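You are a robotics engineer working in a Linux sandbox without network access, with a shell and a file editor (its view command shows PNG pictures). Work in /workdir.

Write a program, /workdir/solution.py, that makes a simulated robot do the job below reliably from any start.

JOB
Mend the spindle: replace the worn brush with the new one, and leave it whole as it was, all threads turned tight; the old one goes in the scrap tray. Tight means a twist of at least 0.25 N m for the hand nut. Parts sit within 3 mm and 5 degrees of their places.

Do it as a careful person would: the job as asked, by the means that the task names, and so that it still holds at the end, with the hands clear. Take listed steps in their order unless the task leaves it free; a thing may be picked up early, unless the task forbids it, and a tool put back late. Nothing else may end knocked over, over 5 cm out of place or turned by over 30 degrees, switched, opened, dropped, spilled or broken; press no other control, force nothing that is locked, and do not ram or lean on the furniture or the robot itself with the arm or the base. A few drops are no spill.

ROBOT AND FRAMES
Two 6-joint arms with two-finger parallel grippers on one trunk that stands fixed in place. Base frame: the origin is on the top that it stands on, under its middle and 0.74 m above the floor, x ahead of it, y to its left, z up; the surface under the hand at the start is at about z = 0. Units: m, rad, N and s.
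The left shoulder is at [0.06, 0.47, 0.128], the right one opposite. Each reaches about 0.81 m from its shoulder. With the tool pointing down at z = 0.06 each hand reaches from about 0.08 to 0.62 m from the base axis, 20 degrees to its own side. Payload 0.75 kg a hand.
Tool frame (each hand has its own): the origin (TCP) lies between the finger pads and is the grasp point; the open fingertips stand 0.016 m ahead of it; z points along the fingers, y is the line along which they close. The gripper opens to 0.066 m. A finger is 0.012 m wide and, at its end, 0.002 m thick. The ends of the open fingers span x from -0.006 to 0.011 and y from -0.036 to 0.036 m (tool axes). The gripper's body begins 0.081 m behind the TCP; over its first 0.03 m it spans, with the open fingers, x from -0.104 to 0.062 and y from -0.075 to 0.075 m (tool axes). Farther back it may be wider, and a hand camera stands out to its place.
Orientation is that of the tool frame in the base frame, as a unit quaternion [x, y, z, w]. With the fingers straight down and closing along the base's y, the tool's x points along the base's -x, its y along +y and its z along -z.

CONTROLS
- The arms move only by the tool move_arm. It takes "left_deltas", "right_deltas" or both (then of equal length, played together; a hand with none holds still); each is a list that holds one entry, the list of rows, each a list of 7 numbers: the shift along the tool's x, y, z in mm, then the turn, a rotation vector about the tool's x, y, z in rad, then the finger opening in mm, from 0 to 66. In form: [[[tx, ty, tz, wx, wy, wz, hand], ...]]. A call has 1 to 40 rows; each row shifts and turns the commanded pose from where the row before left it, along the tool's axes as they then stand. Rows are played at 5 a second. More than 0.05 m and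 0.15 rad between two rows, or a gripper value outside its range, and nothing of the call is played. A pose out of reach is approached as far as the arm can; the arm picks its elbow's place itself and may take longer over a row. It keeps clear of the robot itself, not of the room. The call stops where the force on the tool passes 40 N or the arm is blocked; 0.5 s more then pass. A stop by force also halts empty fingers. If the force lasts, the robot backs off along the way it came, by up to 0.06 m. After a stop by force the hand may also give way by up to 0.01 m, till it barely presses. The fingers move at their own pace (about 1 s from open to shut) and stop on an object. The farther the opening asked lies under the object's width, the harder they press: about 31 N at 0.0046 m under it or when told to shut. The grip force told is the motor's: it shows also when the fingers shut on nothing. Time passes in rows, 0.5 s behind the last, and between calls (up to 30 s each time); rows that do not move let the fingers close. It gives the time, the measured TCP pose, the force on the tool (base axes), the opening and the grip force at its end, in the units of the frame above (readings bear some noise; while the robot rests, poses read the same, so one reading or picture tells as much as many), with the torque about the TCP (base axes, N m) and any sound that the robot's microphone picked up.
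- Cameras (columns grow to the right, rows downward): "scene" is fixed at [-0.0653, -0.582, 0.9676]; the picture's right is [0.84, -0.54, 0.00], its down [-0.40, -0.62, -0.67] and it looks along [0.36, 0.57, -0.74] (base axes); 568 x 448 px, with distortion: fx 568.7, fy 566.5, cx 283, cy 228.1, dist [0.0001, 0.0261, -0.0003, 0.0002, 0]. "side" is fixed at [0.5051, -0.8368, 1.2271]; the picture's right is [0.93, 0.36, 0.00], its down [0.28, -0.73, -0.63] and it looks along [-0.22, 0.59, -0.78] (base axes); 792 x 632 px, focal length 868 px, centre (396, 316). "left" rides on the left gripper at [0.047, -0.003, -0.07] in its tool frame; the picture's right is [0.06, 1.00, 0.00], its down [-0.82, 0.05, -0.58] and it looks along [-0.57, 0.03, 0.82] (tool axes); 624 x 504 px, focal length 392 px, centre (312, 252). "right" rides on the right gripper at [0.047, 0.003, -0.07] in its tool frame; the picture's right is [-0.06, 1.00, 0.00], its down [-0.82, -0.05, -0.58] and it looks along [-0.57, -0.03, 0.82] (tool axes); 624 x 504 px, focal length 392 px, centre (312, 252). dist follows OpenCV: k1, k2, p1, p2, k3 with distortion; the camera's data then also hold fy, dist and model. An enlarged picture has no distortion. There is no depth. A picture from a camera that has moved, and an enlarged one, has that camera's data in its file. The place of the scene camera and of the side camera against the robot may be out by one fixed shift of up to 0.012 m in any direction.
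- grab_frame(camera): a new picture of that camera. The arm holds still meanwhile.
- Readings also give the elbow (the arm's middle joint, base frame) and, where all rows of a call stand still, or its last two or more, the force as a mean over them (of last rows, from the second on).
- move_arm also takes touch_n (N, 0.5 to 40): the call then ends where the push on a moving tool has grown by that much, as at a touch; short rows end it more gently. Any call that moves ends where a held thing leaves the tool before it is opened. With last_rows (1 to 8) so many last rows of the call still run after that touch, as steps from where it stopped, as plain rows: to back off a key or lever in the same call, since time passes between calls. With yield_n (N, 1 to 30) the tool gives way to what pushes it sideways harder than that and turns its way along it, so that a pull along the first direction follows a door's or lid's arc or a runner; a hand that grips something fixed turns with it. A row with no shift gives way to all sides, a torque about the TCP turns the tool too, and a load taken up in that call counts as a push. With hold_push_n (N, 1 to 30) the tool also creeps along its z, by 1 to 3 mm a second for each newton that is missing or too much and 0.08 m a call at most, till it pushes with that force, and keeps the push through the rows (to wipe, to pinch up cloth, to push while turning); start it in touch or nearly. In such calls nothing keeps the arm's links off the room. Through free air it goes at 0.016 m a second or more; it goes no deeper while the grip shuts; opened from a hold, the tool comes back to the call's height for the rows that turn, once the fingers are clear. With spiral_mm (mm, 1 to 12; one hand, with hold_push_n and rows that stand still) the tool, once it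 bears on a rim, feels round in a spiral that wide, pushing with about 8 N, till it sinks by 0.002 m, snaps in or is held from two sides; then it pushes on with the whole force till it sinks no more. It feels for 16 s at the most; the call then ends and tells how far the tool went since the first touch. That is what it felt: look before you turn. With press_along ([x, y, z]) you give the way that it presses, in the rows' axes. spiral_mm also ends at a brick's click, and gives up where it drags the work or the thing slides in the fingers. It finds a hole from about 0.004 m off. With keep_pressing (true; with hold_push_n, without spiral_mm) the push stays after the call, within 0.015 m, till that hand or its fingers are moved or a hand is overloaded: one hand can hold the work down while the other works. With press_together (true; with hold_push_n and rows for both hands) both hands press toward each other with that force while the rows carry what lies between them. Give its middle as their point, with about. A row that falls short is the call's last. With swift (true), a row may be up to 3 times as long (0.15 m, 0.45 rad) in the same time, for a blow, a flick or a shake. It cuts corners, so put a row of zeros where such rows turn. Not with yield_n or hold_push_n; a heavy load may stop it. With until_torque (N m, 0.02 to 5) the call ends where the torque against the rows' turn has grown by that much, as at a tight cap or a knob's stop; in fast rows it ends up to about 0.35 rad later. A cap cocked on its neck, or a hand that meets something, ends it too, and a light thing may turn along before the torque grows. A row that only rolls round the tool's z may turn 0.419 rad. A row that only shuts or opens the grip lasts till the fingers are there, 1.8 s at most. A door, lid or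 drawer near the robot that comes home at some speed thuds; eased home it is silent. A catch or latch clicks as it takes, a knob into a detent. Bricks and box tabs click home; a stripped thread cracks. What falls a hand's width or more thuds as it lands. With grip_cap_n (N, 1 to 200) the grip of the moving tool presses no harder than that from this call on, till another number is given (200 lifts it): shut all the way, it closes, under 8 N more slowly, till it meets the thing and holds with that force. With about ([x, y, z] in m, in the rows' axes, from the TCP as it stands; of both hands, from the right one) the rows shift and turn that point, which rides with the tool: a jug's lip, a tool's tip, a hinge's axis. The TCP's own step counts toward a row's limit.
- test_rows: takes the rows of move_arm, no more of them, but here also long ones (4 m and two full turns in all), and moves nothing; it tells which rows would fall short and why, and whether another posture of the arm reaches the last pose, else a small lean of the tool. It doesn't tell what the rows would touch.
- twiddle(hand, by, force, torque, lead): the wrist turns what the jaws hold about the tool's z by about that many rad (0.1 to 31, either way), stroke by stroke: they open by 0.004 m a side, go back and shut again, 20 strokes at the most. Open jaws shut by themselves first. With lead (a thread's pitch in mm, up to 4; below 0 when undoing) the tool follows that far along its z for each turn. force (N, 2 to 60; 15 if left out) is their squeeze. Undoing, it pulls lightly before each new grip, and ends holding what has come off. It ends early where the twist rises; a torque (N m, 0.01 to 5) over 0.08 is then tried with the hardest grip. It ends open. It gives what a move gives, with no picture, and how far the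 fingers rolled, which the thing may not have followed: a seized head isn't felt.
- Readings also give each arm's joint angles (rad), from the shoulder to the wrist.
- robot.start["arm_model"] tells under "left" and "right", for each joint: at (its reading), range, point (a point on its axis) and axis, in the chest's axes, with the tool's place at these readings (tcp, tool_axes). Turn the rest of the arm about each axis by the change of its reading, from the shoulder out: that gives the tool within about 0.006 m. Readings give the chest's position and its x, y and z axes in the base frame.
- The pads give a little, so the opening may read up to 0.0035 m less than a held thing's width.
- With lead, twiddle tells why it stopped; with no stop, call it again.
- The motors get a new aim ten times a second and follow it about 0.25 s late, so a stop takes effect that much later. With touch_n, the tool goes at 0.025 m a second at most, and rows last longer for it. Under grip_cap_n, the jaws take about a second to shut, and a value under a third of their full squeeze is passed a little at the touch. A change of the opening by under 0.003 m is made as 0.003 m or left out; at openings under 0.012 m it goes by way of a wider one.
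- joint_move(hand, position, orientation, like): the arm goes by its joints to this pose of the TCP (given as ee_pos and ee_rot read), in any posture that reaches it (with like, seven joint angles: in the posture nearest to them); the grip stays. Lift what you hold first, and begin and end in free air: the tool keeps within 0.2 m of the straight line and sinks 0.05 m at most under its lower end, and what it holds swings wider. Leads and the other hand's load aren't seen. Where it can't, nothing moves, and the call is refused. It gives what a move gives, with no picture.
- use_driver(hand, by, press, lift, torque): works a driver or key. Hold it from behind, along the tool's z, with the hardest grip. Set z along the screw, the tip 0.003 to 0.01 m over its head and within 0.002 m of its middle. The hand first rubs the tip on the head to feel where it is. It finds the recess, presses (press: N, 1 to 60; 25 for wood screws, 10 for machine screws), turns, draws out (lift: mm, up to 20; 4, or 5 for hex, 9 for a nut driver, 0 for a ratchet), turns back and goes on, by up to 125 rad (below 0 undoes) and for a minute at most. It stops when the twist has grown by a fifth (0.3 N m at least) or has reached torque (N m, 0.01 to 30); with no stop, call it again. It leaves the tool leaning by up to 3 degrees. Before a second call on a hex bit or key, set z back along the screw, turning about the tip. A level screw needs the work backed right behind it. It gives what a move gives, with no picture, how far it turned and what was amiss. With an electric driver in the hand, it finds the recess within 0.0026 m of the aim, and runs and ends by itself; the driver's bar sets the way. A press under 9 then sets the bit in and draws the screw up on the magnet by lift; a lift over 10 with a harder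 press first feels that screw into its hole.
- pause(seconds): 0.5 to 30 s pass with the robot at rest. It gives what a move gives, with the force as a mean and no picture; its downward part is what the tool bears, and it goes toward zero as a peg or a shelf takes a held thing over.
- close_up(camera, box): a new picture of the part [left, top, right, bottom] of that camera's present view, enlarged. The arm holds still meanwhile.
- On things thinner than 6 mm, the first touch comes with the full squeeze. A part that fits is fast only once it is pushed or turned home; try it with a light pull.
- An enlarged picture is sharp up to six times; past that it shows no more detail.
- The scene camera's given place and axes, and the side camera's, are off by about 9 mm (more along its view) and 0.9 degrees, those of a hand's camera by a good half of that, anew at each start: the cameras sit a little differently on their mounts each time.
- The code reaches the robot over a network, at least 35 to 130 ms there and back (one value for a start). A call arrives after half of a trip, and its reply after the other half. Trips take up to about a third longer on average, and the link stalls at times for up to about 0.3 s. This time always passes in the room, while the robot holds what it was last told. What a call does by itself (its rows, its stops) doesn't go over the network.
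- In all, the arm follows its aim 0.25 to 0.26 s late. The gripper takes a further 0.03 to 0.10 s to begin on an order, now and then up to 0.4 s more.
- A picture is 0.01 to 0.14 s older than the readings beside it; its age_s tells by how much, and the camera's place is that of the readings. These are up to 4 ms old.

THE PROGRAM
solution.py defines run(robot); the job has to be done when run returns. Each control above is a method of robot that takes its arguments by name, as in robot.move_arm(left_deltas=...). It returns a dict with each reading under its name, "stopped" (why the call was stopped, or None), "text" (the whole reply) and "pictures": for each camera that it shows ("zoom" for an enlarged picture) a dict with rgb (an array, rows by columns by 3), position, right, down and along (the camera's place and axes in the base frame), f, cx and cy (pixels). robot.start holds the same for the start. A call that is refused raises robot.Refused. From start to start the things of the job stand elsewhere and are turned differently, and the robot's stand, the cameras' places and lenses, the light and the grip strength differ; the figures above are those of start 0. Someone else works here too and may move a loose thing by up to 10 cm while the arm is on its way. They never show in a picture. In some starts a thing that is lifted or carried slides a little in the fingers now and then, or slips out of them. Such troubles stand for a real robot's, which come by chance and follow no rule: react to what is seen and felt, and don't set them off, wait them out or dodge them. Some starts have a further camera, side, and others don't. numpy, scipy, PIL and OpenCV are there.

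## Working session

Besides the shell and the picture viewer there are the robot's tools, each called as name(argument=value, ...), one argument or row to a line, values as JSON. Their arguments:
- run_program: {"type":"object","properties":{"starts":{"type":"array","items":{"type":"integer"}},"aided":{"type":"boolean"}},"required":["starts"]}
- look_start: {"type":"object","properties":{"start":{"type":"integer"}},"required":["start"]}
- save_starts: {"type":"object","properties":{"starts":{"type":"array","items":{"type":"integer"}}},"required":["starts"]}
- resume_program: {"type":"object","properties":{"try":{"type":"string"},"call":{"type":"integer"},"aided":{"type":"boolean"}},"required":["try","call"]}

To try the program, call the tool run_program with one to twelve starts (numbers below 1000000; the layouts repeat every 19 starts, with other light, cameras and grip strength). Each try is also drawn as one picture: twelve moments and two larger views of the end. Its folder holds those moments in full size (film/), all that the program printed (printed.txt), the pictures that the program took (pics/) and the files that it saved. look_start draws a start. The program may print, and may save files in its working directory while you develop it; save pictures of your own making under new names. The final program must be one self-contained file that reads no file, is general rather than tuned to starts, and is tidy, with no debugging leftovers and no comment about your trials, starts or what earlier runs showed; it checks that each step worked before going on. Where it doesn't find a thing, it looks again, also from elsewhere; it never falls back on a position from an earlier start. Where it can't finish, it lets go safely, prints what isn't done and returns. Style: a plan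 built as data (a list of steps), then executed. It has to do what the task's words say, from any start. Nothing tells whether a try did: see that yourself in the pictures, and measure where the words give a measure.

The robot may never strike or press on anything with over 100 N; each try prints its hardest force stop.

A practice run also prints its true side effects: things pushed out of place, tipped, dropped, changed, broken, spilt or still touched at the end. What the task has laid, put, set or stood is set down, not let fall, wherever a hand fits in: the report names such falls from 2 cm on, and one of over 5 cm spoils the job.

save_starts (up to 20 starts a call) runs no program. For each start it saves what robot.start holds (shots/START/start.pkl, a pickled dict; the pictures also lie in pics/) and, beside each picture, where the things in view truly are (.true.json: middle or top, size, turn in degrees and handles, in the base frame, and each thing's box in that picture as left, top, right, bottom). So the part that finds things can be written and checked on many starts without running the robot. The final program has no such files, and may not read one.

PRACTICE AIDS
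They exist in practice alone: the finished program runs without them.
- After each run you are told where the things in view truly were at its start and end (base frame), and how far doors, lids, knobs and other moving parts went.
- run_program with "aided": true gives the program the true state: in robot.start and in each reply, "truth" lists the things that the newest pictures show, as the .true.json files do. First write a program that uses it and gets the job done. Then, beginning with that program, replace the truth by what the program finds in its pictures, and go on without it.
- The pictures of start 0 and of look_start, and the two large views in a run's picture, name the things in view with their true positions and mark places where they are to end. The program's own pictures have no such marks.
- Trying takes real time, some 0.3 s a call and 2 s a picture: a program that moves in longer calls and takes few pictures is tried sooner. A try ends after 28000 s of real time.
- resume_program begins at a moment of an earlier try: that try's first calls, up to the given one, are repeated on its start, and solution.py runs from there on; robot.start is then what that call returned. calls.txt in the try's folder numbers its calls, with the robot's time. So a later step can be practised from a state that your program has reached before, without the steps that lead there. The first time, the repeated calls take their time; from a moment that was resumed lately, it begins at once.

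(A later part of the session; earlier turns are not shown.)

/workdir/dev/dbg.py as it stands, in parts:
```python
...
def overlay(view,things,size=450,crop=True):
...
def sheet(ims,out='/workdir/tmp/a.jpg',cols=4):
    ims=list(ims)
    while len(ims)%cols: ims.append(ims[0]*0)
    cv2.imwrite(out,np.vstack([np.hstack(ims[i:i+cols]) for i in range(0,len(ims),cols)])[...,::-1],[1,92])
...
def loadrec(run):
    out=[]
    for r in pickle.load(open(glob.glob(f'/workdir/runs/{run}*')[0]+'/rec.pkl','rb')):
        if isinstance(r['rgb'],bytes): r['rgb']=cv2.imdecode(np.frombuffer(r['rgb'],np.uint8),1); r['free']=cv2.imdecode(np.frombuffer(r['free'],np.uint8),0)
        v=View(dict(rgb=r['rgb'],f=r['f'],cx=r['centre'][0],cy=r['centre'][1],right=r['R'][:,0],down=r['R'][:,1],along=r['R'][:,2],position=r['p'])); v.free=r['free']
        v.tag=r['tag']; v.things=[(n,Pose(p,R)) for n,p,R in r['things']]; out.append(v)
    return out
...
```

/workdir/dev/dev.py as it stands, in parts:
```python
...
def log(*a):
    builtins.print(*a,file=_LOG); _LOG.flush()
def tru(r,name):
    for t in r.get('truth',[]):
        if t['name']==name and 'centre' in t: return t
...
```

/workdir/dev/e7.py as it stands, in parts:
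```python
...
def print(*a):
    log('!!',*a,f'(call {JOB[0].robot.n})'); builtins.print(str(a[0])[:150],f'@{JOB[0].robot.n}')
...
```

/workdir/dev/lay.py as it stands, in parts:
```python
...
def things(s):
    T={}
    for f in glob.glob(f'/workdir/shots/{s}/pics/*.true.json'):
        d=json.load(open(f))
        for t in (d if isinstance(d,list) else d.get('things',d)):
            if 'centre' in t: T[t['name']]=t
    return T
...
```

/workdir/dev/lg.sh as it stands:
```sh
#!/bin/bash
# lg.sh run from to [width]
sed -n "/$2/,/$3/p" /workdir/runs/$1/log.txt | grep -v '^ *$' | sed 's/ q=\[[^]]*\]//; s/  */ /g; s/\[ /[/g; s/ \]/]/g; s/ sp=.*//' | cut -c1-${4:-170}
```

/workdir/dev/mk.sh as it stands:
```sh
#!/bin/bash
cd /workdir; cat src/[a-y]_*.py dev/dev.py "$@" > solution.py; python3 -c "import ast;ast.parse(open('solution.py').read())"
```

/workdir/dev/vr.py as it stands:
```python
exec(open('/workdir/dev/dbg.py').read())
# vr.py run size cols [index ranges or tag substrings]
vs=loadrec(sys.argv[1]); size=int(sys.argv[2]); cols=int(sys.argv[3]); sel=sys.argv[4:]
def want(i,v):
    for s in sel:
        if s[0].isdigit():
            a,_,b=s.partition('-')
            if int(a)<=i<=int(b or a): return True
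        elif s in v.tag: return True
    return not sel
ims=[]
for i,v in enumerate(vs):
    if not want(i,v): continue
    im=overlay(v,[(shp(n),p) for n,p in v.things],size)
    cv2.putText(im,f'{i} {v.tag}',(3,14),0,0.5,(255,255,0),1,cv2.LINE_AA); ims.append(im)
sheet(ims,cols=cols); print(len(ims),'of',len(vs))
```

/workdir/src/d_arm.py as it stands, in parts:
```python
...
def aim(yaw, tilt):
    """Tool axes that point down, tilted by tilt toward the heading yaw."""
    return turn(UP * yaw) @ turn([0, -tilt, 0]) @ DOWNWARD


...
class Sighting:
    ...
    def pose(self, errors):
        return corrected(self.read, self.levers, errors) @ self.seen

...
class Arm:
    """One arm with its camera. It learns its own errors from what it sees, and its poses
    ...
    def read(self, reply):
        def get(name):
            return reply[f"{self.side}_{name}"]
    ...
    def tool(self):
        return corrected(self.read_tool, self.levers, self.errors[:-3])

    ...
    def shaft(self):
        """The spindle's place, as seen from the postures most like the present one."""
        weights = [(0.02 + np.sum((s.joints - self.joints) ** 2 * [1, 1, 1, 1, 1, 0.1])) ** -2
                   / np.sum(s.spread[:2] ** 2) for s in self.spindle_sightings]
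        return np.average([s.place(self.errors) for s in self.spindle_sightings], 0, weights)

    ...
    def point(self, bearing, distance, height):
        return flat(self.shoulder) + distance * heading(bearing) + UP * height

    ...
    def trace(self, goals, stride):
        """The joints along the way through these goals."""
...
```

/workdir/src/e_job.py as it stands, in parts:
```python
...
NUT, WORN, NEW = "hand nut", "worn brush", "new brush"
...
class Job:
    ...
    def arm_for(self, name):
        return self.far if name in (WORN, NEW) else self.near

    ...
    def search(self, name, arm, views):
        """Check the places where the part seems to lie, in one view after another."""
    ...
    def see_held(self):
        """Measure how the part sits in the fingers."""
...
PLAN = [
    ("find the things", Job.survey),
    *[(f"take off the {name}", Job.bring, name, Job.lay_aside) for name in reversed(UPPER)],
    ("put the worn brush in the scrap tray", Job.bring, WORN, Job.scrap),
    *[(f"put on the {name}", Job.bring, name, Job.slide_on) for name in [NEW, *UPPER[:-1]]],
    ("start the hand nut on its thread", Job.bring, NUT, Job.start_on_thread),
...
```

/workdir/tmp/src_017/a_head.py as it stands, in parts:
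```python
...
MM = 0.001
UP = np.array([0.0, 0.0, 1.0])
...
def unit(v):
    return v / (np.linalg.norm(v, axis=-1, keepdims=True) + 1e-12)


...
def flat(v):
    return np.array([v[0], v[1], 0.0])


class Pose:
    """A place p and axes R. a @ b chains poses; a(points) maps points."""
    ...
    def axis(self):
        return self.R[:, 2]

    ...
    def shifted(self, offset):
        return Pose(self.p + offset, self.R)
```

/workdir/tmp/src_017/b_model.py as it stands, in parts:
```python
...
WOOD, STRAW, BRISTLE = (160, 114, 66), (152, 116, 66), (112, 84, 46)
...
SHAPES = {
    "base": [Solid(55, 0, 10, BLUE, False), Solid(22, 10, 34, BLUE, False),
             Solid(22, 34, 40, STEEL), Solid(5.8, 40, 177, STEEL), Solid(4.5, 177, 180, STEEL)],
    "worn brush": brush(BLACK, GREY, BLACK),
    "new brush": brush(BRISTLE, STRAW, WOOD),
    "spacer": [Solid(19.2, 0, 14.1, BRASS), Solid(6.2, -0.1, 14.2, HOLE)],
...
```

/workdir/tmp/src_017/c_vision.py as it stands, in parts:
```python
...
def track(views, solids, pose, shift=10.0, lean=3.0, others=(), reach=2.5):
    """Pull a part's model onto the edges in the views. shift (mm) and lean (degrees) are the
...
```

View /workdir/tmp/b.jpg

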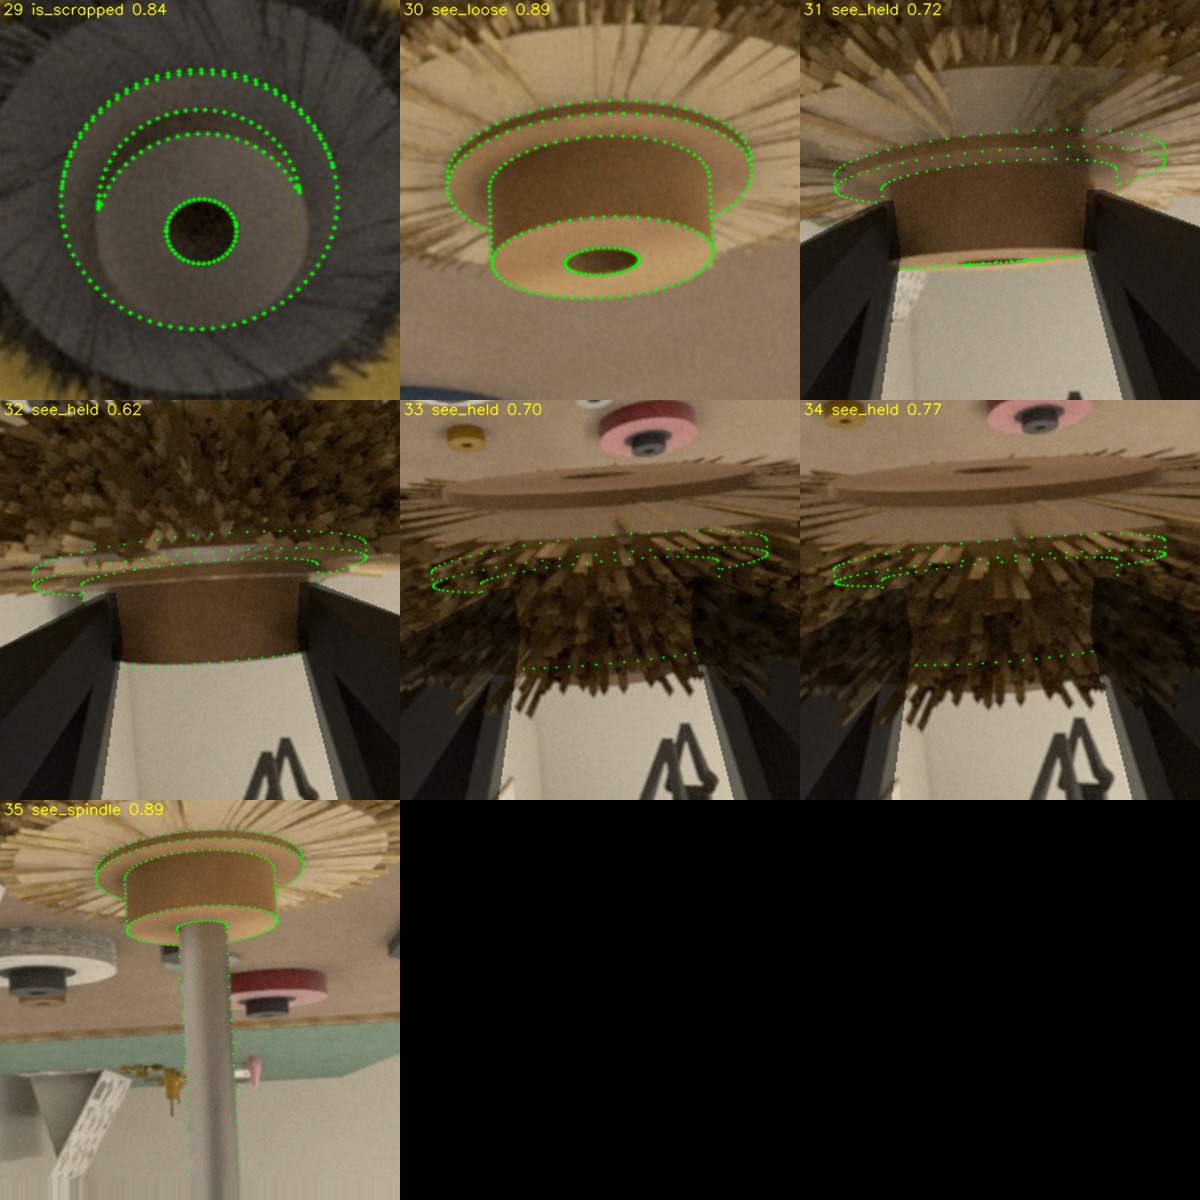

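```bash
cd /workdir && cat > dev/ins.py <<'E'
import sys,glob,re,numpy as np
num=lambda s:[float(x) for x in s.split()]
for part in sys.argv[2:]:
  print('##',part)
  for d in sorted(glob.glob(f'/workdir/runs/{sys.argv[1]}*')):
    on=False;o=[]
    for l in open(d+'/log.txt'):
        if l.startswith('== '): on=part in l and ('put on' in l or 'start the' in l)
        if not on: continue
        m=re.search(r'see_held share=(\S+).* d=\[([^]]*)\] lean=\[([^]]*)\]',l)
        if m: o.append('H%s(%.0f,%.0f,%.0f)'%(m[1][1:],*num(m[2])))
        m=re.search(r'(bear_down|thread_onto_shaft|enter_tip)\S*@S +t=\S+ p=\[([^]]*)\].*o=(\S+)',l)
        if m:
            p=num(m[2]); k='b' if m[1]=='bear_down' else 'm' if 'miss' in l else 'S'
            if p[2]<184 and not (o and o[-1][0]==k=='b' and (p[2]<150 or abs(p[2]-last)<1)): o.append('%s%.1f,%.1f,%.0f'%(k,*p))
            last=p[2]
        if l.startswith('!!'): o.append('!!')
    print(d[-2:],' '.join(o)[:230])
E
python3 dev/ins.py 018 "new brush" spacer; python3 dev/ins.py 018 felt mop flange nut | awk '{n=gsub(/ S/," S"); if($1=="##") printf "\n%s: ",$2; else printf "%s:%d ",$1,n}'
```

```text
## new brush
20 H.92(0,4,-2) m-0.8,-0.4,181 m0.2,0.5,180 b0.3,2.2,180 S0.3,1.2,161 b0.2,1.4,161 S0.1,1.4,81 b0.0,3.3,40
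21 H.91(1,8,-3) m0.3,-0.5,177 m0.4,-0.4,176 b-0.2,0.4,160
23 H.92(0,5,-1) m-0.8,0.9,181 m-0.2,-0.2,180 m0.6,1.5,180 b0.6,2.1,180 S0.6,3.6,165 b0.7,3.7,164 S0.2,2.7,84 b0.3,4.9,40
25 H.93(1,6,-2) m1.4,2.1,180 b1.3,2.3,179 S-0.1,-2.6,161 b-0.2,-0.8,159 S0.6,2.5,76 b0.9,4.0,39
26 H.63(-0,1,-2) m1.4,0.7,182 m1.6,1.7,182 b1.8,1.6,182 S-0.9,-3.2,172 b0.4,-0.2,160 S1.7,4.1,72 b1.2,4.0,44
27 H.90(0,5,-2) m0.8,-0.4,177 b-0.9,0.2,117
28 H.96(0,5,-2) m2.1,-0.6,183 m0.5,-0.2,180 m0.7,0.0,177 b0.3,0.0,162 S0.2,1.2,85 b0.5,2.3,52
t3 H.92(0,4,-2) m-0.1,-0.4,177 b-0.8,-0.1,115
31 H.92(-1,7,-2) m-0.5,-0.4,182 m0.6,-0.8,178 b1.1,-0.7,140
32 H.97(1,5,-2) m-2.3,0.8,182 m-1.1,1.4,181 b-0.9,1.8,181 S0.5,-1.1,99 b0.7,-0.9,76
35 H.72(-1,-5,1) m-0.3,0.4,184 m0.7,0.6,182 b0.7,1.3,182 S0.5,-0.5,179 !! H.62(3,-6,1) m-0.3,0.4,182 m-0.0,0.5,180 b0.0,1.3,180 S1.8,4.2,177 !! H.70(0,-2,1) m-0.6,0.3,179 m1.4,1.6,178 b1.4,1.8,178 S1.2,-0.2,178 !! H.77(-0,4,-1) m0.5,
37 H.95(0,4,-2) m0.2,-1.2,184 m0.3,-1.0,175 b1.4,-1.0,112
## spacer
20 H.95(2,-2,-2) m0.7,0.2,182 m1.1,-1.3,176 b2.0,-1.7,116
21 H.89(3,-2,-2) m0.5,1.0,182 m0.9,-0.3,176 b1.1,-1.0,133
23 H.94(3,-2,-1) m0.2,-0.8,182 m0.6,-0.2,177 b1.2,-0.4,140
25 H.95(3,-2,-2) m-0.2,-0.2,182 m1.0,-0.6,177 b0.9,-1.2,135
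26 H.93(3,-2,-2) m0.2,0.2,184 m-0.5,1.1,180 m0.2,-0.9,179 b1.5,-1.0,159
27 H.98(3,-2,-1) m-1.2,-1.0,184 m-0.4,-0.2,181 m1.0,-0.9,176 b1.2,-1.2,141
28 H.94(2,-2,-1) m0.5,0.4,182 m0.7,-0.6,178 b0.9,-0.9,153
t3 H.96(3,-2,-2) m-0.7,-1.3,182 m-0.3,-1.7,179 b1.4,-0.8,155
31 H.92(2,-2,-3) m0.6,0.4,181 m0.7,0.2,177 b1.1,-0.3,147
32 H.95(6,-5,-3) m1.3,0.6,182 m0.4,-1.7,180 b0.8,-2.0,180 S2.1,-2.2,99 b2.1,-2.1,82
35 H.91(3,-2,-1) m-0.6,-0.2,183 m-0.7,0.1,181 m1.2,-0.2,176 b1.8,-0.4,142
37 H.91(2,-2,-2) m1.1,-0.2,183 m0.3,0.1,182 m0.8,0.0,176 b0.9,-0.8,130

felt: 20:2 21:0 23:1 25:0 26:1 27:1 28:0 t3:0 31:0 32:0 35:0 37:0 
mop: 20:1 21:0 23:0 25:1 26:0 27:1 28:0 t3:0 31:0 32:1 35:2 37:0 
flange: 20:0 21:1 23:0 25:0 26:0 27:0 28:1 t3:0 31:0 32:0 35:1 37:0 
nut: 20:0 21:0 23:0 25:0 26:0 27:0 28:0 t3:0 31:0 32:0 35:0 37:0 
```

```bash
cd /workdir && cat > dev/e9.py <<'E'
def tr(job,tag,name):
    r=job.robot.grab_frame(camera=job.arm_for(name).side); t=tru(r,name); A=job.arm_for(name)
    builtins.print(tag,t and (t['centre'],t['tilt']),'tool',np.round(A.tool.p*1000,1),'o',round(A.opening*1000,1),'under',job.hand and np.round(job.underside*1000,1),'shaft',np.round(A.shaft()*1000,1))
_c=Job.close_on
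def w_close(job,arm,name,pose,tilt):
    tr(job,f'before {np.round(pose.p*1000,1)}',name); _c(job,arm,name,pose,tilt); tr(job,'closed',name); job.see_held(); tr(job,'seen',name)
Job.close_on=w_close
_t=Job.thread_onto_shaft
def w_t(job,seat):
    tr(job,'over',job.part); job.see_held(); tr(job,'over seen',job.part); _t(job,seat); tr(job,'down',job.part)
Job.thread_onto_shaft=w_t
_w=Job.__init__
def w2(job,robot):
    _w(job,robot); PLAN[:]=PLAN[:2]
Job.__init__=w2
E
echo '018_*' > tmp/resume.txt; dev/mk.sh dev/e7.py dev/e9.py; grep "^== 7" runs/018_start21/log.txt; dev/lg.sh 018_start20 "take off the cotton" "put the worn" 120 | grep -E "travel|let_go|^==" ; python3 dev/vr.py 018_start20 100 3 0 >/dev/null
```

```text
== 7 put on the new brush (call 179)
== 3 take off the cotton mop (call 104)
 L travel@S t=208 p=[-9.1 19. 232.] F=[-2. 3. -2.] Tz=0.02 o=65.7 miss [0.9 1. 0.] 0.2
 L travel* t=222 p=[363.9 629.3 42.2] F=[-0. -0. 1.] Tz=0.01 o=34.7 miss [-1.1 -5.4 2.2] 0.6
 L let_go grip t=230 p=[366.9 633.9 33.] F=[1. 0. 2.] Tz=0.04 o=65.9 
 L let_go t=230 p=[364.9 634.8 57.4] F=[1. -0. -4.] Tz=0.01 o=65.9 miss [-2. 0.9 -0.6] 0.4
== 4 take off the felt disc (call 119)
 L travel@S t=237 p=[-7. 18.3 233.6] F=[2. -2. 2.] Tz=-0.04 o=65.9 miss [2.8 0.4 1.6] 0.7
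 L travel* t=253 p=[186.4 672.3 40.2] F=[1. 0. 2.] Tz=0.02 o=34.9 miss [-3.5 -2.4 0.1] 0.5
 L let_go grip t=262 p=[193.7 678.1 34.8] F=[0. 0. 1.] Tz=-0.03 o=65.9 
 L let_go t=263 p=[194.6 679.1 61.1] F=[0. 1. -4.] Tz=-0.05 o=65.9 miss [0.9 1.1 1.3] 0.6
== 5 take off the spacer (call 135)
 L travel t=271 p=[157.4 221.9 145.3] F=[-1. -1. 3.] Tz=0.04 o=65.9 miss [-0.4 0.6 -0.5] 0.4
 L travel* t=291 p=[311.5 773.5 40.3] F=[-0. 1. 1.] Tz=-0.15 o=39.2 miss [1.6 -1.4 0.3] 0.4
 L let_go grip t=298 p=[305. 775.9 15.6] F=[-0. 1. 3.] Tz=-0.06 o=66.1 
 L let_go t=299 p=[303.8 774.3 37.7] F=[-0. -1. -4.] Tz=0.10 o=66.1 miss [-1.2 -1.7 -2.9] 0.3
== 6 put the worn brush in the scrap tray (call 151)
```

View /workdir/runs/018_start20/film.png

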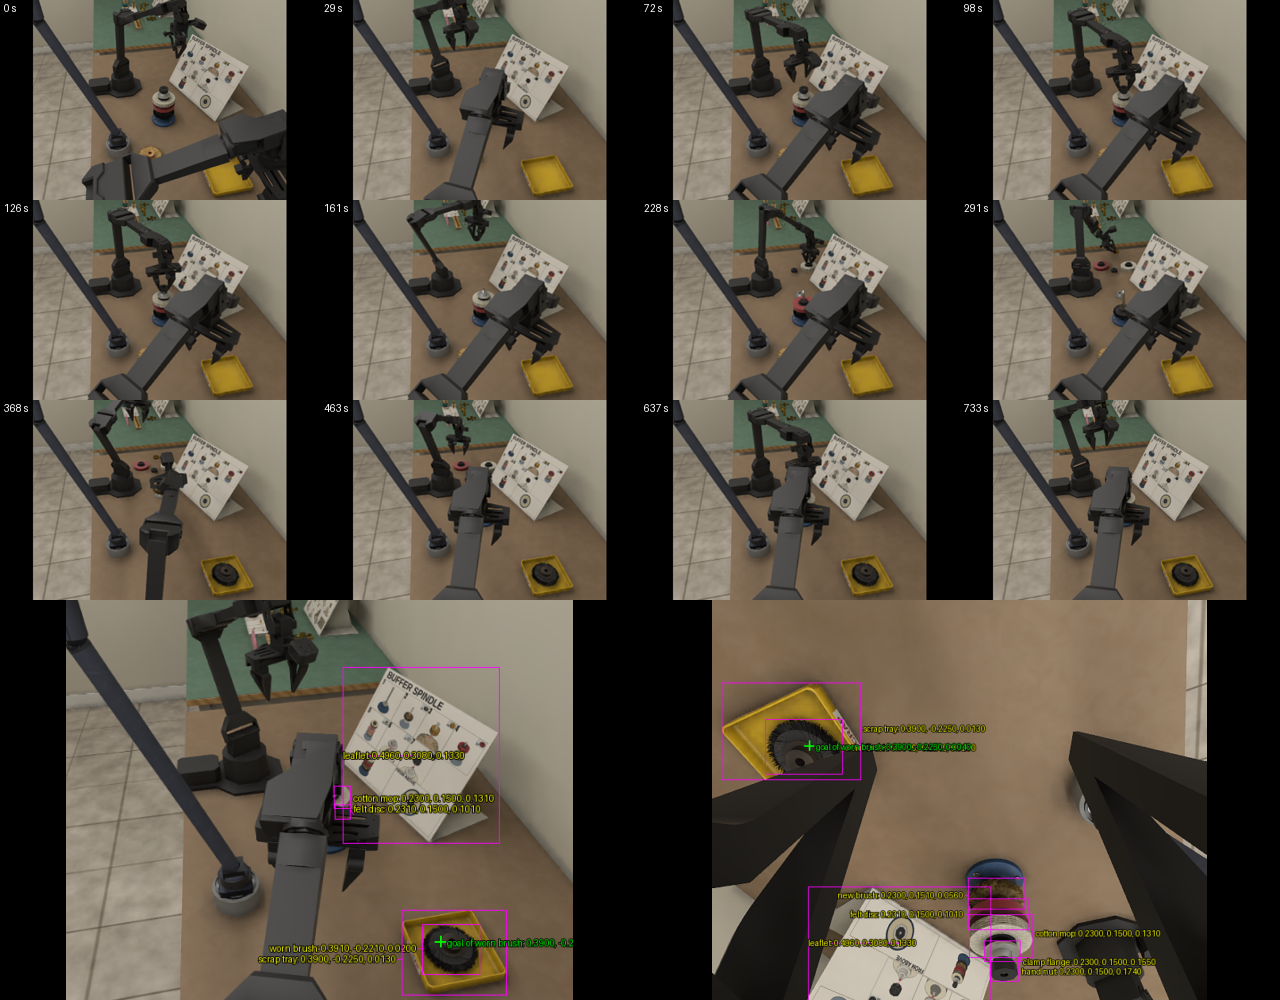

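```bash
cd /workdir && python3 - <<'E'
import cv2,glob,numpy as np
fs=sorted(glob.glob('runs/018_start20/film/*.png')); im=[cv2.imread(f,0).astype(np.float32) for f in fs]; h,w=im[0].shape; print(h,w)
box=lambda a:a[int(h*.24):int(h*.42),int(w*.72):int(w*.84)]
for f,a in zip(fs,im): print(f[-12:],np.round(cv2.phaseCorrelate(box(im[0]),box(a))[0],2))
E
dev/lg.sh 018_start20 "take off the hand nut" "take off the felt" 120 | grep -E "travel|let_go |^==|lower_onto"; cat dev/lay.py | head -30
```

```text
400 640
lm/00_0s.png [0. 0.]
m/01_29s.png [-0.03  0.02]
m/02_72s.png [-0.02  0.04]
m/03_98s.png [-0.01  0.01]
/04_126s.png [0.   0.02]
/05_161s.png [-0.01  0.07]
/06_228s.png [-0.59 -0.68]
/07_291s.png [-0.6  -0.67]
/08_368s.png [-0.61 -0.66]
/09_463s.png [-0.59 -0.66]
/10_637s.png [ 0.09 -0.19]
/11_733s.png [ 0.1  -0.17]
== 1 take off the hand nut (call 35)
 L travel@S t=72 p=[-11.6 17.5 231.2] F=[-1. 3. -2.] Tz=0.03 o=66.1 miss [-1.6 -0.6 -0.8] 0.2
 L travel* t=164 p=[263.3 592. 37.8] F=[-0. 1. 2.] Tz=0.00 o=38.0 miss [-1.6 -3. -2.2] 0.6
 L lower_onto* t=165 p=[264.1 595.6 15.3] F=[1. -1. 3.] Tz=0.02 o=38.0 miss [-0.9 0.6 0.3] 0.2
 L let_go grip t=173 p=[263.8 595. 17.3] F=[0. 0. 3.] Tz=-0.03 o=65.9 
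 L let_go t=174 p=[260.8 594. 44.1] F=[0. -0. -4.] Tz=0.03 o=65.9 miss [-3. -1. 1.8] 0.1
== 2 take off the clamp flange (call 87)
 L travel@S t=180 p=[-5.5 21.8 229.4] F=[-1. 4. -2.] Tz=0.02 o=65.9 miss [4.1 3.9 -2.6] 0.4
 L travel* t=193 p=[249.5 339.6 39.] F=[1. 0. 1.] Tz=0.01 o=28.6 miss [-0.6 -5.2 -1.] 0.4
 L lower_onto* t=194 p=[248.9 345.9 16.2] F=[0. -1. 4.] Tz=0.01 o=28.6 miss [-1.1 1. 1.2] 0.3
 L let_go grip t=202 p=[250.4 344.9 20.5] F=[0. -1. 1.] Tz=-0.02 o=65.7 
 L let_go t=203 p=[251.5 345. 44.6] F=[-1. -0. -4.] Tz=0.04 o=65.7 miss [1.1 0.1 -0.8] 0.1
== 3 take off the cotton mop (call 104)
 L travel@S t=208 p=[-9.1 19. 232.] F=[-2. 3. -2.] Tz=0.02 o=65.7 miss [0.9 1. 0.] 0.2
 L travel* t=222 p=[363.9 629.3 42.2] F=[-0. -0. 1.] Tz=0.01 o=34.7 miss [-1.1 -5.4 2.2] 0.6
 L lower_onto* t=223 p=[366. 633. 14.5] F=[0. 0. 2.] Tz=0.03 o=34.7 miss [0.9 -2.1 -0.5] 0.2
 L let_go grip t=230 p=[366.9 633.9 33.] F=[1. 0. 2.] Tz=0.04 o=65.9 
 L let_go t=230 p=[364.9 634.8 57.4] F=[1. -0. -4.] Tz=0.01 o=65.9 miss [-2. 0.9 -0.6] 0.4
== 4 take off the felt disc (call 119)
exec(open('/workdir/dev/dbg.py').read())
def things(s):
    T={}
    for f in glob.glob(f'/workdir/shots/{s}/pics/*.true.json'):
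        d=json.load(open(f))
        for t in (d if isinstance(d,list) else d.get('things',d)):
            if 'centre' in t: T[t['name']]=t
    return T
class Rob:
    def __init__(s,n): s.start=pickle.load(open(f'/workdir/shots/{n}/start.pkl','rb'))
if __name__=='__main__':
  rb=Rob(3); R=Arm(rb,'right'); L=Arm(rb,'left')
  for s in range(19):
    T=things(s); N=dict(centre=[np.nan]*3,yaw=0); S,B,Y=(flat(T.get(k,N)['centre']) for k in ('cotton mop','new brush','scrap tray')); F=T.get('leaflet',N)
    print(s,'S',S[:2],'dL %.2f dR %.2f'%(L.distance(S),R.distance(S)),'| B',B[:2],'dR %.2f b %.0f dS %.2f'%(R.distance(B),np.degrees(R.bearing(B)),np.linalg.norm(B-S)),'| T',Y[:2],'dR %.2f b %.0f'%(R.distance(Y),np.degrees(R.bearing(Y))),'| F',np.array(F['centre'][:2]),F['yaw'])
  for z in (0.035,0.075,0.23):
    for d in (0.2,0.25,0.28,0.31,0.35,0.45,0.55,0.6,0.65,0.7,0.74):
        g=Pose(R.point(1.2,d,z),aim(1.2,0.87)); st=R.trace([Pose(R.point(1.2,max(d,.35),0.3),g.R),g],0.03); print(z,d,st[-1][1],'%.1f'%(st[-1][2]*1000))
```

resume_program(
  try="018_start21",
  call=179,
  aided=true,
)

```text
start 21: the program ran to its end; ended at 456 s after 69 calls; force stops 0; side effects: none; picture: runs/021_start21/film.png
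truly, at the start (base frame, m): new brush middle [0.325, 0.06, 0.016], turned -37.0 degrees; felt disc middle [0.23, 0.2, 0.1], turned -90.0 degrees; cotton mop middle [0.23, 0.2, 0.131], turned -90.0 degrees; clamp flange middle [0.23, 0.2, 0.155], turned -90.0 degrees; hand nut middle [0.23, 0.2, 0.174], turned -90.0 degrees; worn brush middle [0.23, 0.2, 0.056], turned -90.0 degrees; scrap tray top [0.39, -0.175, 0.004], turned -90.0 degrees; leaflet middle [0.6, 0.108, 0.133], turned -88.0 degrees; scrap tray middle [0.39, -0.175, 0.013], turned -90.0 degrees
truly, at the end (base frame, m): new brush middle [0.23, 0.201, 0.056], turned 14.0 degrees; spacer middle [0.23, 0.199, 0.078], turned -90.0 degrees; felt disc middle [0.256, 0.608, 0.016], turned 5.0 degrees; cotton mop middle [0.405, 0.413, 0.016], turned -40.0 degrees; clamp flange middle [0.3, 0.499, 0.009], turned -13.0 degrees; hand nut middle [0.297, 0.4, 0.011], turned -176.0 degrees; worn brush middle [0.397, -0.17, 0.02], turned -97.0 degrees; scrap tray top [0.39, -0.175, 0.004], turned -90.0 degrees; scrap tray middle [0.39, -0.175, 0.013], turned -90.0 degrees
before [323.4  59.9   0.3] ([0.325, 0.06, 0.016], 0) tool [319.5  57.1  35. ] o 66.0 under None shaft [233.  201.2  -0.1]
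closed ([0.328, 0.064, 0.016], 0) tool [318.7  56.2  33.4] o 34.4 under [322.9  60.4   0.3] shaft [233.  201.2  -0.1]
seen ([0.328, 0.064, 0.016], 0) tool [319.   56.3  33. ] o 34.4 under [329.   66.4  -2.2] shaft [233.  201.2  -0.1]
over ([0.234, 0.199, 0.222], 0) tool [234.1 186.8 240.8] o 34.4 under [236.3 200.8 205.6] shaft [233.1 202.    0.2]
over seen ([0.234, 0.199, 0.222], 0) tool [234.2 187.  240.6] o 34.4 under [236.4 200.9 205.3] shaft [233.1 202.    0.2]
down ([0.23, 0.201, 0.056], 0) tool [230.  188.6  74.2] o 34.4 under [232.3 203.1  39. ] shaft [233.  201.6  -0. ]
before [438.5 561.5   0. ] ([0.441, 0.559, 0.007], 0) tool [435.5 564.1  18.4] o 66.0 under None shaft [228.8 200.3   0.1]
closed ([0.441, 0.559, 0.007], 0) tool [436.  563.8  18.4] o 39.2 under [437.8 561.    0.1] shaft [228.8 200.3   0.1]
seen ([0.441, 0.559, 0.007], 0) tool [435.9 563.8  18.3] o 39.2 under [439.9 558.2  -1.7] shaft [228.8 200.3   0.1]
over ([0.228, 0.202, 0.214], 0) tool [223.3 205.7 225.5] o 39.2 under [228.9 201.4 205.5] shaft [228.5 200.4   0.1]
over seen ([0.228, 0.202, 0.214], 0) tool [223.  205.7 225.5] o 39.2 under [228.4 201.4 205.5] shaft [228.5 200.4   0.1]
down ([0.23, 0.199, 0.078], 0) tool [224.7 203.   89.5] o 39.2 under [230.  198.7  69.6] shaft [228.3 200.5  -0. ]
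The spindle is mended. @248
```

```bash
cd /workdir && python3 - <<'E'
exec(open('dev/lay.py').read().split("if __name__")[0])
for s in (1,6,9,18): print(things(s).get('leaflet'))
vs=loadrec('018_start35'); v=vs[31]; sol=SHAPES[NEW]; P=v.things[0][1]
import time
for run,i in (('018_start35',31),('018_start26',None),('018_start21',None)):
    vs=loadrec(run); v=[x for x in vs if x.tag.startswith('see_held') and len(x.things[0][0])==5 and x.things[0][0][0][3]==BRISTLE][0]; P=v.things[0][1]
    h=unit(flat(v.pose.axis)); t=time.time()
    base=Pose(P.p+{'018_start35':np.array([.9,4.8,-1.4]),'018_start26':np.array([.3,-1,2.5]),'018_start21':np.array([-1.3,-8.2,2.7])}[run]*MM)
    for d in (-4,0,4,8,12):
        f=track([v],sol,base.shifted(h*d*MM),5,2,(),1.5); f=track([v],sol,f.pose,30,15,(),1.5); print(run,d,round(f.share,2),(f.pose.p-base.p)*1000,np.degrees(f.pose.axis[:2]))
    print(time.time()-t)
E
grep -h see_held runs/018_start*/log.txt | sed 's/.*share=//' | awk '{print $1}' | paste -sd' ' | fold -w 60
```

```text
{'name': 'leaflet', 'centre': [0.491, 0.306, 0.133], 'size': [0.42, 0.193, 0.265], 'yaw': -71.0, 'tilt': 0, 'foot_top_z': [0.0, 0.265], 'box': [193, 97, 624, 504]}
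{'name': 'leaflet', 'centre': [0.503, 0.278, 0.133], 'size': [0.42, 0.193, 0.265], 'yaw': -83.0, 'tilt': 0, 'foot_top_z': [0.0, 0.265], 'box': [247, 180, 624, 504]}
{'name': 'leaflet', 'centre': [0.505, 0.173, 0.133], 'size': [0.42, 0.193, 0.265], 'yaw': -108.0, 'tilt': 0, 'foot_top_z': [0.0, 0.265], 'box': [101, 96, 521, 484]}
{'name': 'leaflet', 'centre': [0.505, 0.18, 0.133], 'size': [0.42, 0.193, 0.265], 'yaw': -76.0, 'tilt': 0, 'foot_top_z': [0.0, 0.265], 'box': [77, 92, 568, 497]}
018_start35 -4 0.48 [ -0.15 -10.68   1.51] [-2.11  2.75]
018_start35 0 0.58 [-1.25 -4.19  1.14] [-0.45  1.52]
018_start35 4 0.89 [0.6  6.85 0.27] [ 0.24 -0.06]
018_start35 8 0.89 [0.61 6.88 0.28] [ 0.21 -0.08]
018_start35 12 0.52 [ 2.11 10.6  -0.37] [-0.87  2.89]
0.2329719066619873
018_start26 -4 0.53 [-0.06  2.73 -2.92] [-0.11 -1.51]
018_start26 0 0.66 [-0.35  0.85 -2.57] [0.63 3.38]
018_start26 4 0.46 [ 1.41  5.35 -2.73] [-0.46  4.7 ]
018_start26 8 0.45 [ 1.4   7.7  -3.18] [-0.03  3.8 ]
018_start26 12 0.14 [ 1.23 12.38  0.11] [-0.37 -0.28]
0.22242331504821777
018_start21 -4 0.67 [-0.35 -2.31 -1.08] [-0.05  1.67]
018_start21 0 0.9 [ 1.27  8.17 -2.7 ] [-0.16  0.1 ]
018_start21 4 0.69 [ 1.25  8.65 -2.34] [-0.23 -1.07]
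018_start21 8 0.39 [0.55 2.29 1.39] [-0.73  0.75]
018_start21 12 0.34 [ 1.28  9.11 -0.08] [0.94 2.56]
0.22124934196472168
0.95 0.74 0.70 0.72 0.97 0.95 0.92 0.95 0.71 0.71 0.79 0.95 
0.94 0.76 0.75 0.73 0.96 0.91 0.91 0.89 0.73 0.76 0.84 0.93 
0.95 0.76 0.71 0.80 0.96 0.88 0.92 0.94 0.73 0.69 0.83 0.97 
0.95 0.71 0.69 0.74 0.95 0.95 0.93 0.95 0.71 0.69 0.71 0.95 
0.96 0.75 0.69 0.73 0.91 0.88 0.63 0.93 0.71 0.71 0.75 0.94 
1.00 0.67 0.67 0.70 0.98 0.94 0.90 0.98 0.70 0.69 0.71 1.00 
0.99 0.65 0.70 0.71 0.93 0.91 0.96 0.94 0.70 0.70 0.81 1.00 
1.00 0.78 0.64 0.67 0.96 0.94 0.92 0.96 0.66 0.64 0.77 1.00 
0.98 0.75 0.69 0.70 0.92 0.92 0.92 0.92 0.71 0.65 0.72 0.98 
0.93 0.78 0.72 0.73 0.97 0.93 0.97 0.95 0.76 0.73 0.83 0.97 
0.97 0.72 0.67 0.72 0.97 0.91 0.72 0.62 0.70 0.77 0.91 0.68 
0.67 0.72 0.96 0.93 0.72 0.70 0.70 0.94 0.93 0.95 0.91 0.70 
0.68 0.71 0.94
```

```bash
cd /workdir && python3 - <<'E'
exec(open('/workdir/dev/dbg.py').read())
st=pickle.load(open('/workdir/shots/3/start.pkl','rb'))
class R: start=st
A=Arm(R,'left')
for tilt in (-50,-38,0,52,58):
  for z in (0.02,0.07,0.232):
    o=[]
    for d in (0.13,0.2,0.25,0.3,0.35,0.4,0.5,0.6):
        try:
            j=A.trace([Pose(A.point(0,0.3,0.2),aim(0,0)),Pose(A.point(0,d,z),aim(0,np.radians(tilt)))],0.02)[-1]; o.append('%.2f:%.2f/%.2f/%.2f'%(d,j[1],j[2],j[4]))
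        except Trouble: o.append('%.2f:-'%d)
    print(tilt,z,' '.join(o))
import time; t=time.time(); A.trace([Pose(A.point(0,0.3,0.2),aim(0,0)),Pose(A.point(0,0.4,0.02),aim(0,0.9))],0.05); print(time.time()-t)
E
dev/lg.sh 018_start28 "put on the clamp" "start the hand" 130 | grep -E "see_loose|slipped|travel\*"
```

```text
-50 0.02 0.13:0.24/2.36/1.42 0.20:0.38/2.09/1.54 0.25:0.49/1.88/1.64 0.30:0.61/1.64/1.76 0.35:0.75/1.37/1.89 0.40:0.92/1.03/2.06 0.50:- 0.60:-
-50 0.07 0.13:0.08/2.33/1.60 0.20:0.26/2.06/1.69 0.25:0.38/1.85/1.78 0.30:0.52/1.62/1.88 0.35:0.67/1.35/2.00 0.40:0.85/1.00/2.17 0.50:- 0.60:-
-50 0.232 0.13:-0.22/2.04/2.20 0.20:0.00/1.79/2.20 0.25:- 0.30:- 0.35:- 0.40:- 0.50:- 0.60:-
-38 0.02 0.13:0.07/2.46/1.28 0.20:0.24/2.20/1.37 0.25:0.35/1.99/1.46 0.30:0.48/1.78/1.55 0.35:0.61/1.53/1.66 0.40:0.76/1.24/1.80 0.50:- 0.60:-
-38 0.07 0.13:-0.09/2.40/1.49 0.20:0.11/2.15/1.54 0.25:0.25/1.95/1.60 0.30:0.38/1.74/1.69 0.35:0.53/1.49/1.79 0.40:0.70/1.19/1.92 0.50:- 0.60:-
-38 0.232 0.13:-0.34/2.05/2.10 0.20:-0.11/1.82/2.09 0.25:0.05/1.63/2.12 0.30:0.22/1.41/2.17 0.35:- 0.40:- 0.50:- 0.60:-
0 0.02 0.13:-0.51/2.80/0.85 0.20:-0.23/2.59/0.78 0.25:-0.07/2.42/0.79 0.30:0.07/2.25/0.83 0.35:0.20/2.05/0.89 0.40:0.33/1.85/0.96 0.50:0.62/1.34/1.17 0.60:-
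0 0.07 0.13:-0.67/2.69/1.12 0.20:-0.37/2.50/1.01 0.25:-0.20/2.35/0.99 0.30:-0.04/2.18/1.01 0.35:0.10/1.99/1.05 0.40:0.25/1.78/1.11 0.50:0.56/1.27/1.30 0.60:-
0 0.232 0.13:-0.77/2.18/1.73 0.20:-0.53/2.05/1.62 0.25:-0.36/1.92/1.58 0.30:-0.20/1.77/1.57 0.35:-0.03/1.59/1.58 0.40:0.14/1.38/1.62 0.50:0.57/0.71/1.86 0.60:-
52 0.02 0.13:- 0.20:- 0.25:-0.14/3.03/-0.65 0.30:-0.03/2.86/-0.60 0.35:0.08/2.69/-0.53 0.40:0.18/2.51/-0.45 0.50:0.37/2.13/-0.27 0.60:0.60/1.70/-0.06
52 0.07 0.13:- 0.20:-0.98/3.08/0.14 0.25:-0.57/2.96/-0.16 0.30:-0.33/2.81/-0.25 0.35:-0.15/2.65/-0.26 0.40:-0.01/2.48/-0.24 0.50:0.24/2.11/-0.12 0.60:0.50/1.67/0.06
52 0.232 0.13:-1.47/2.56/1.15 0.20:-1.17/2.55/0.85 0.25:-0.94/2.50/0.67 0.30:-0.73/2.42/0.54 0.35:-0.53/2.31/0.46 0.40:-0.35/2.17/0.41 0.50:-0.03/1.84/0.41 0.60:0.30/1.41/0.53
58 0.02 0.13:- 0.20:- 0.25:0.03/3.07/-0.97 0.30:0.08/2.90/-0.85 0.35:0.15/2.73/-0.75 0.40:0.22/2.55/-0.65 0.50:0.40/2.18/-0.45 0.60:0.61/1.75/-0.23
58 0.07 0.13:- 0.20:- 0.25:-0.52/3.03/-0.38 0.30:-0.28/2.87/-0.47 0.35:-0.11/2.71/-0.47 0.40:0.02/2.54/-0.43 0.50:0.26/2.17/-0.30 0.60:0.50/1.74/-0.11
58 0.232 0.13:-1.56/2.62/1.08 0.20:-1.24/2.62/0.75 0.25:-0.99/2.58/0.55 0.30:-0.77/2.49/0.40 0.35:-0.56/2.39/0.31 0.40:-0.38/2.25/0.25 0.50:-0.05/1.93/0.25 0.60:0.27/1.51/0.35
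0.02042984962463379
 #48 see_loose share=0.80 n=177 p=[298.2 474.6 -0.1] d=[-1. -0.7 -0.1] lean=[0.2 -0.17]
 L travel* t=556 p=[295.6 457.4 228.4] F=[2. -0. 2.] Tz=-0.01 o=0.0 stopped in row 8 (left hand): the held thing left the tool; th
!! Trying to put on the clamp flange: the clamp flange slipped out of the fingers. (call 299)
 #49 see_loose share=0.85 n=201 p=[291.8 476. 1.5] d=[-1.7 0.2 1.5] lean=[0.46 -0.18]
 #50 see_loose share=0.77 n=173 p=[293.7 475.6 -0.6] d=[1.8 -0.3 -0.6] lean=[0.28 -0.09]
 L travel*@S t=576 p=[-1.8 -1.4 204.9] F=[-2. 2. -2.] Tz=-0.01 o=28.5 miss [-1.9 -2.2 -0.1] 0.5
```

```bash
cd /workdir && python3 - <<'E'
exec(open('/workdir/dev/dbg.py').read())
vs=loadrec('018_start26'); sol=SHAPES[NEW]
v=[x for x in vs if x.tag.startswith('see_held') and x.things[0][0][0][3]==BRISTLE][0]; P=v.things[0][1]; h=unit(flat(v.pose.axis))
base=Pose(P.p+np.array([.3,-1,2.5])*MM); R=[]
for d in range(-6,14,2):
  for z in (-3,-1.5,0,1.5):
    f=track([v],sol,base.shifted(h*d*MM+UP*z*MM),5,2,(),1.5); f=track([v],sol,f.pose,30,15,(),1.5); R.append((f.share,d,z,f))
R.sort(key=lambda r:-r[0])
for s,d,z,f in R[:6]: print(round(s,2),d,z,(f.pose.p-base.p)*1000,np.degrees(f.pose.axis[:2]))
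sheet([overlay(v,[(sol,P)],450),overlay(v,[(sol,R[0][3].pose)],450)],cols=2)
E
for r in 20 21 23 25; do dev/lg.sh 018_start$r "start the hand nut" "turn the hand" 100 | grep -m1 bear_down; done
```

```text
0.92 -2 -3 [-0.31  1.59 -4.07] [0.6  1.79]
0.92 0 -3 [-0.31  1.61 -4.07] [0.61 1.77]
0.91 -2 -1.5 [-0.32  1.58 -4.07] [0.62 1.79]
0.91 2 -3 [-0.32  1.59 -4.07] [0.61 1.79]
0.91 4 -3 [-0.32  1.58 -4.07] [0.61 1.79]
0.91 0 -1.5 [-0.31  1.59 -4.07] [0.6  1.79]
 L bear_down*@S t=644 p=[0.5 0.2 172.7] F=[0. 0. 6.] Tz=0.01 o=37.8 
 L bear_down*@S t=626 p=[0.1 0.4 172.5] F=[-0. 0. 6.] Tz=0.01 o=37.8 
 L bear_down*@S t=597 p=[0.5 0.3 172.7] F=[-1. 1. 8.] Tz=0.01 o=37.8 
 L bear_down*@S t=651 p=[0.4 -0.2 172.6] F=[1. -0. 7.] Tz=0.02 o=37.8 
```

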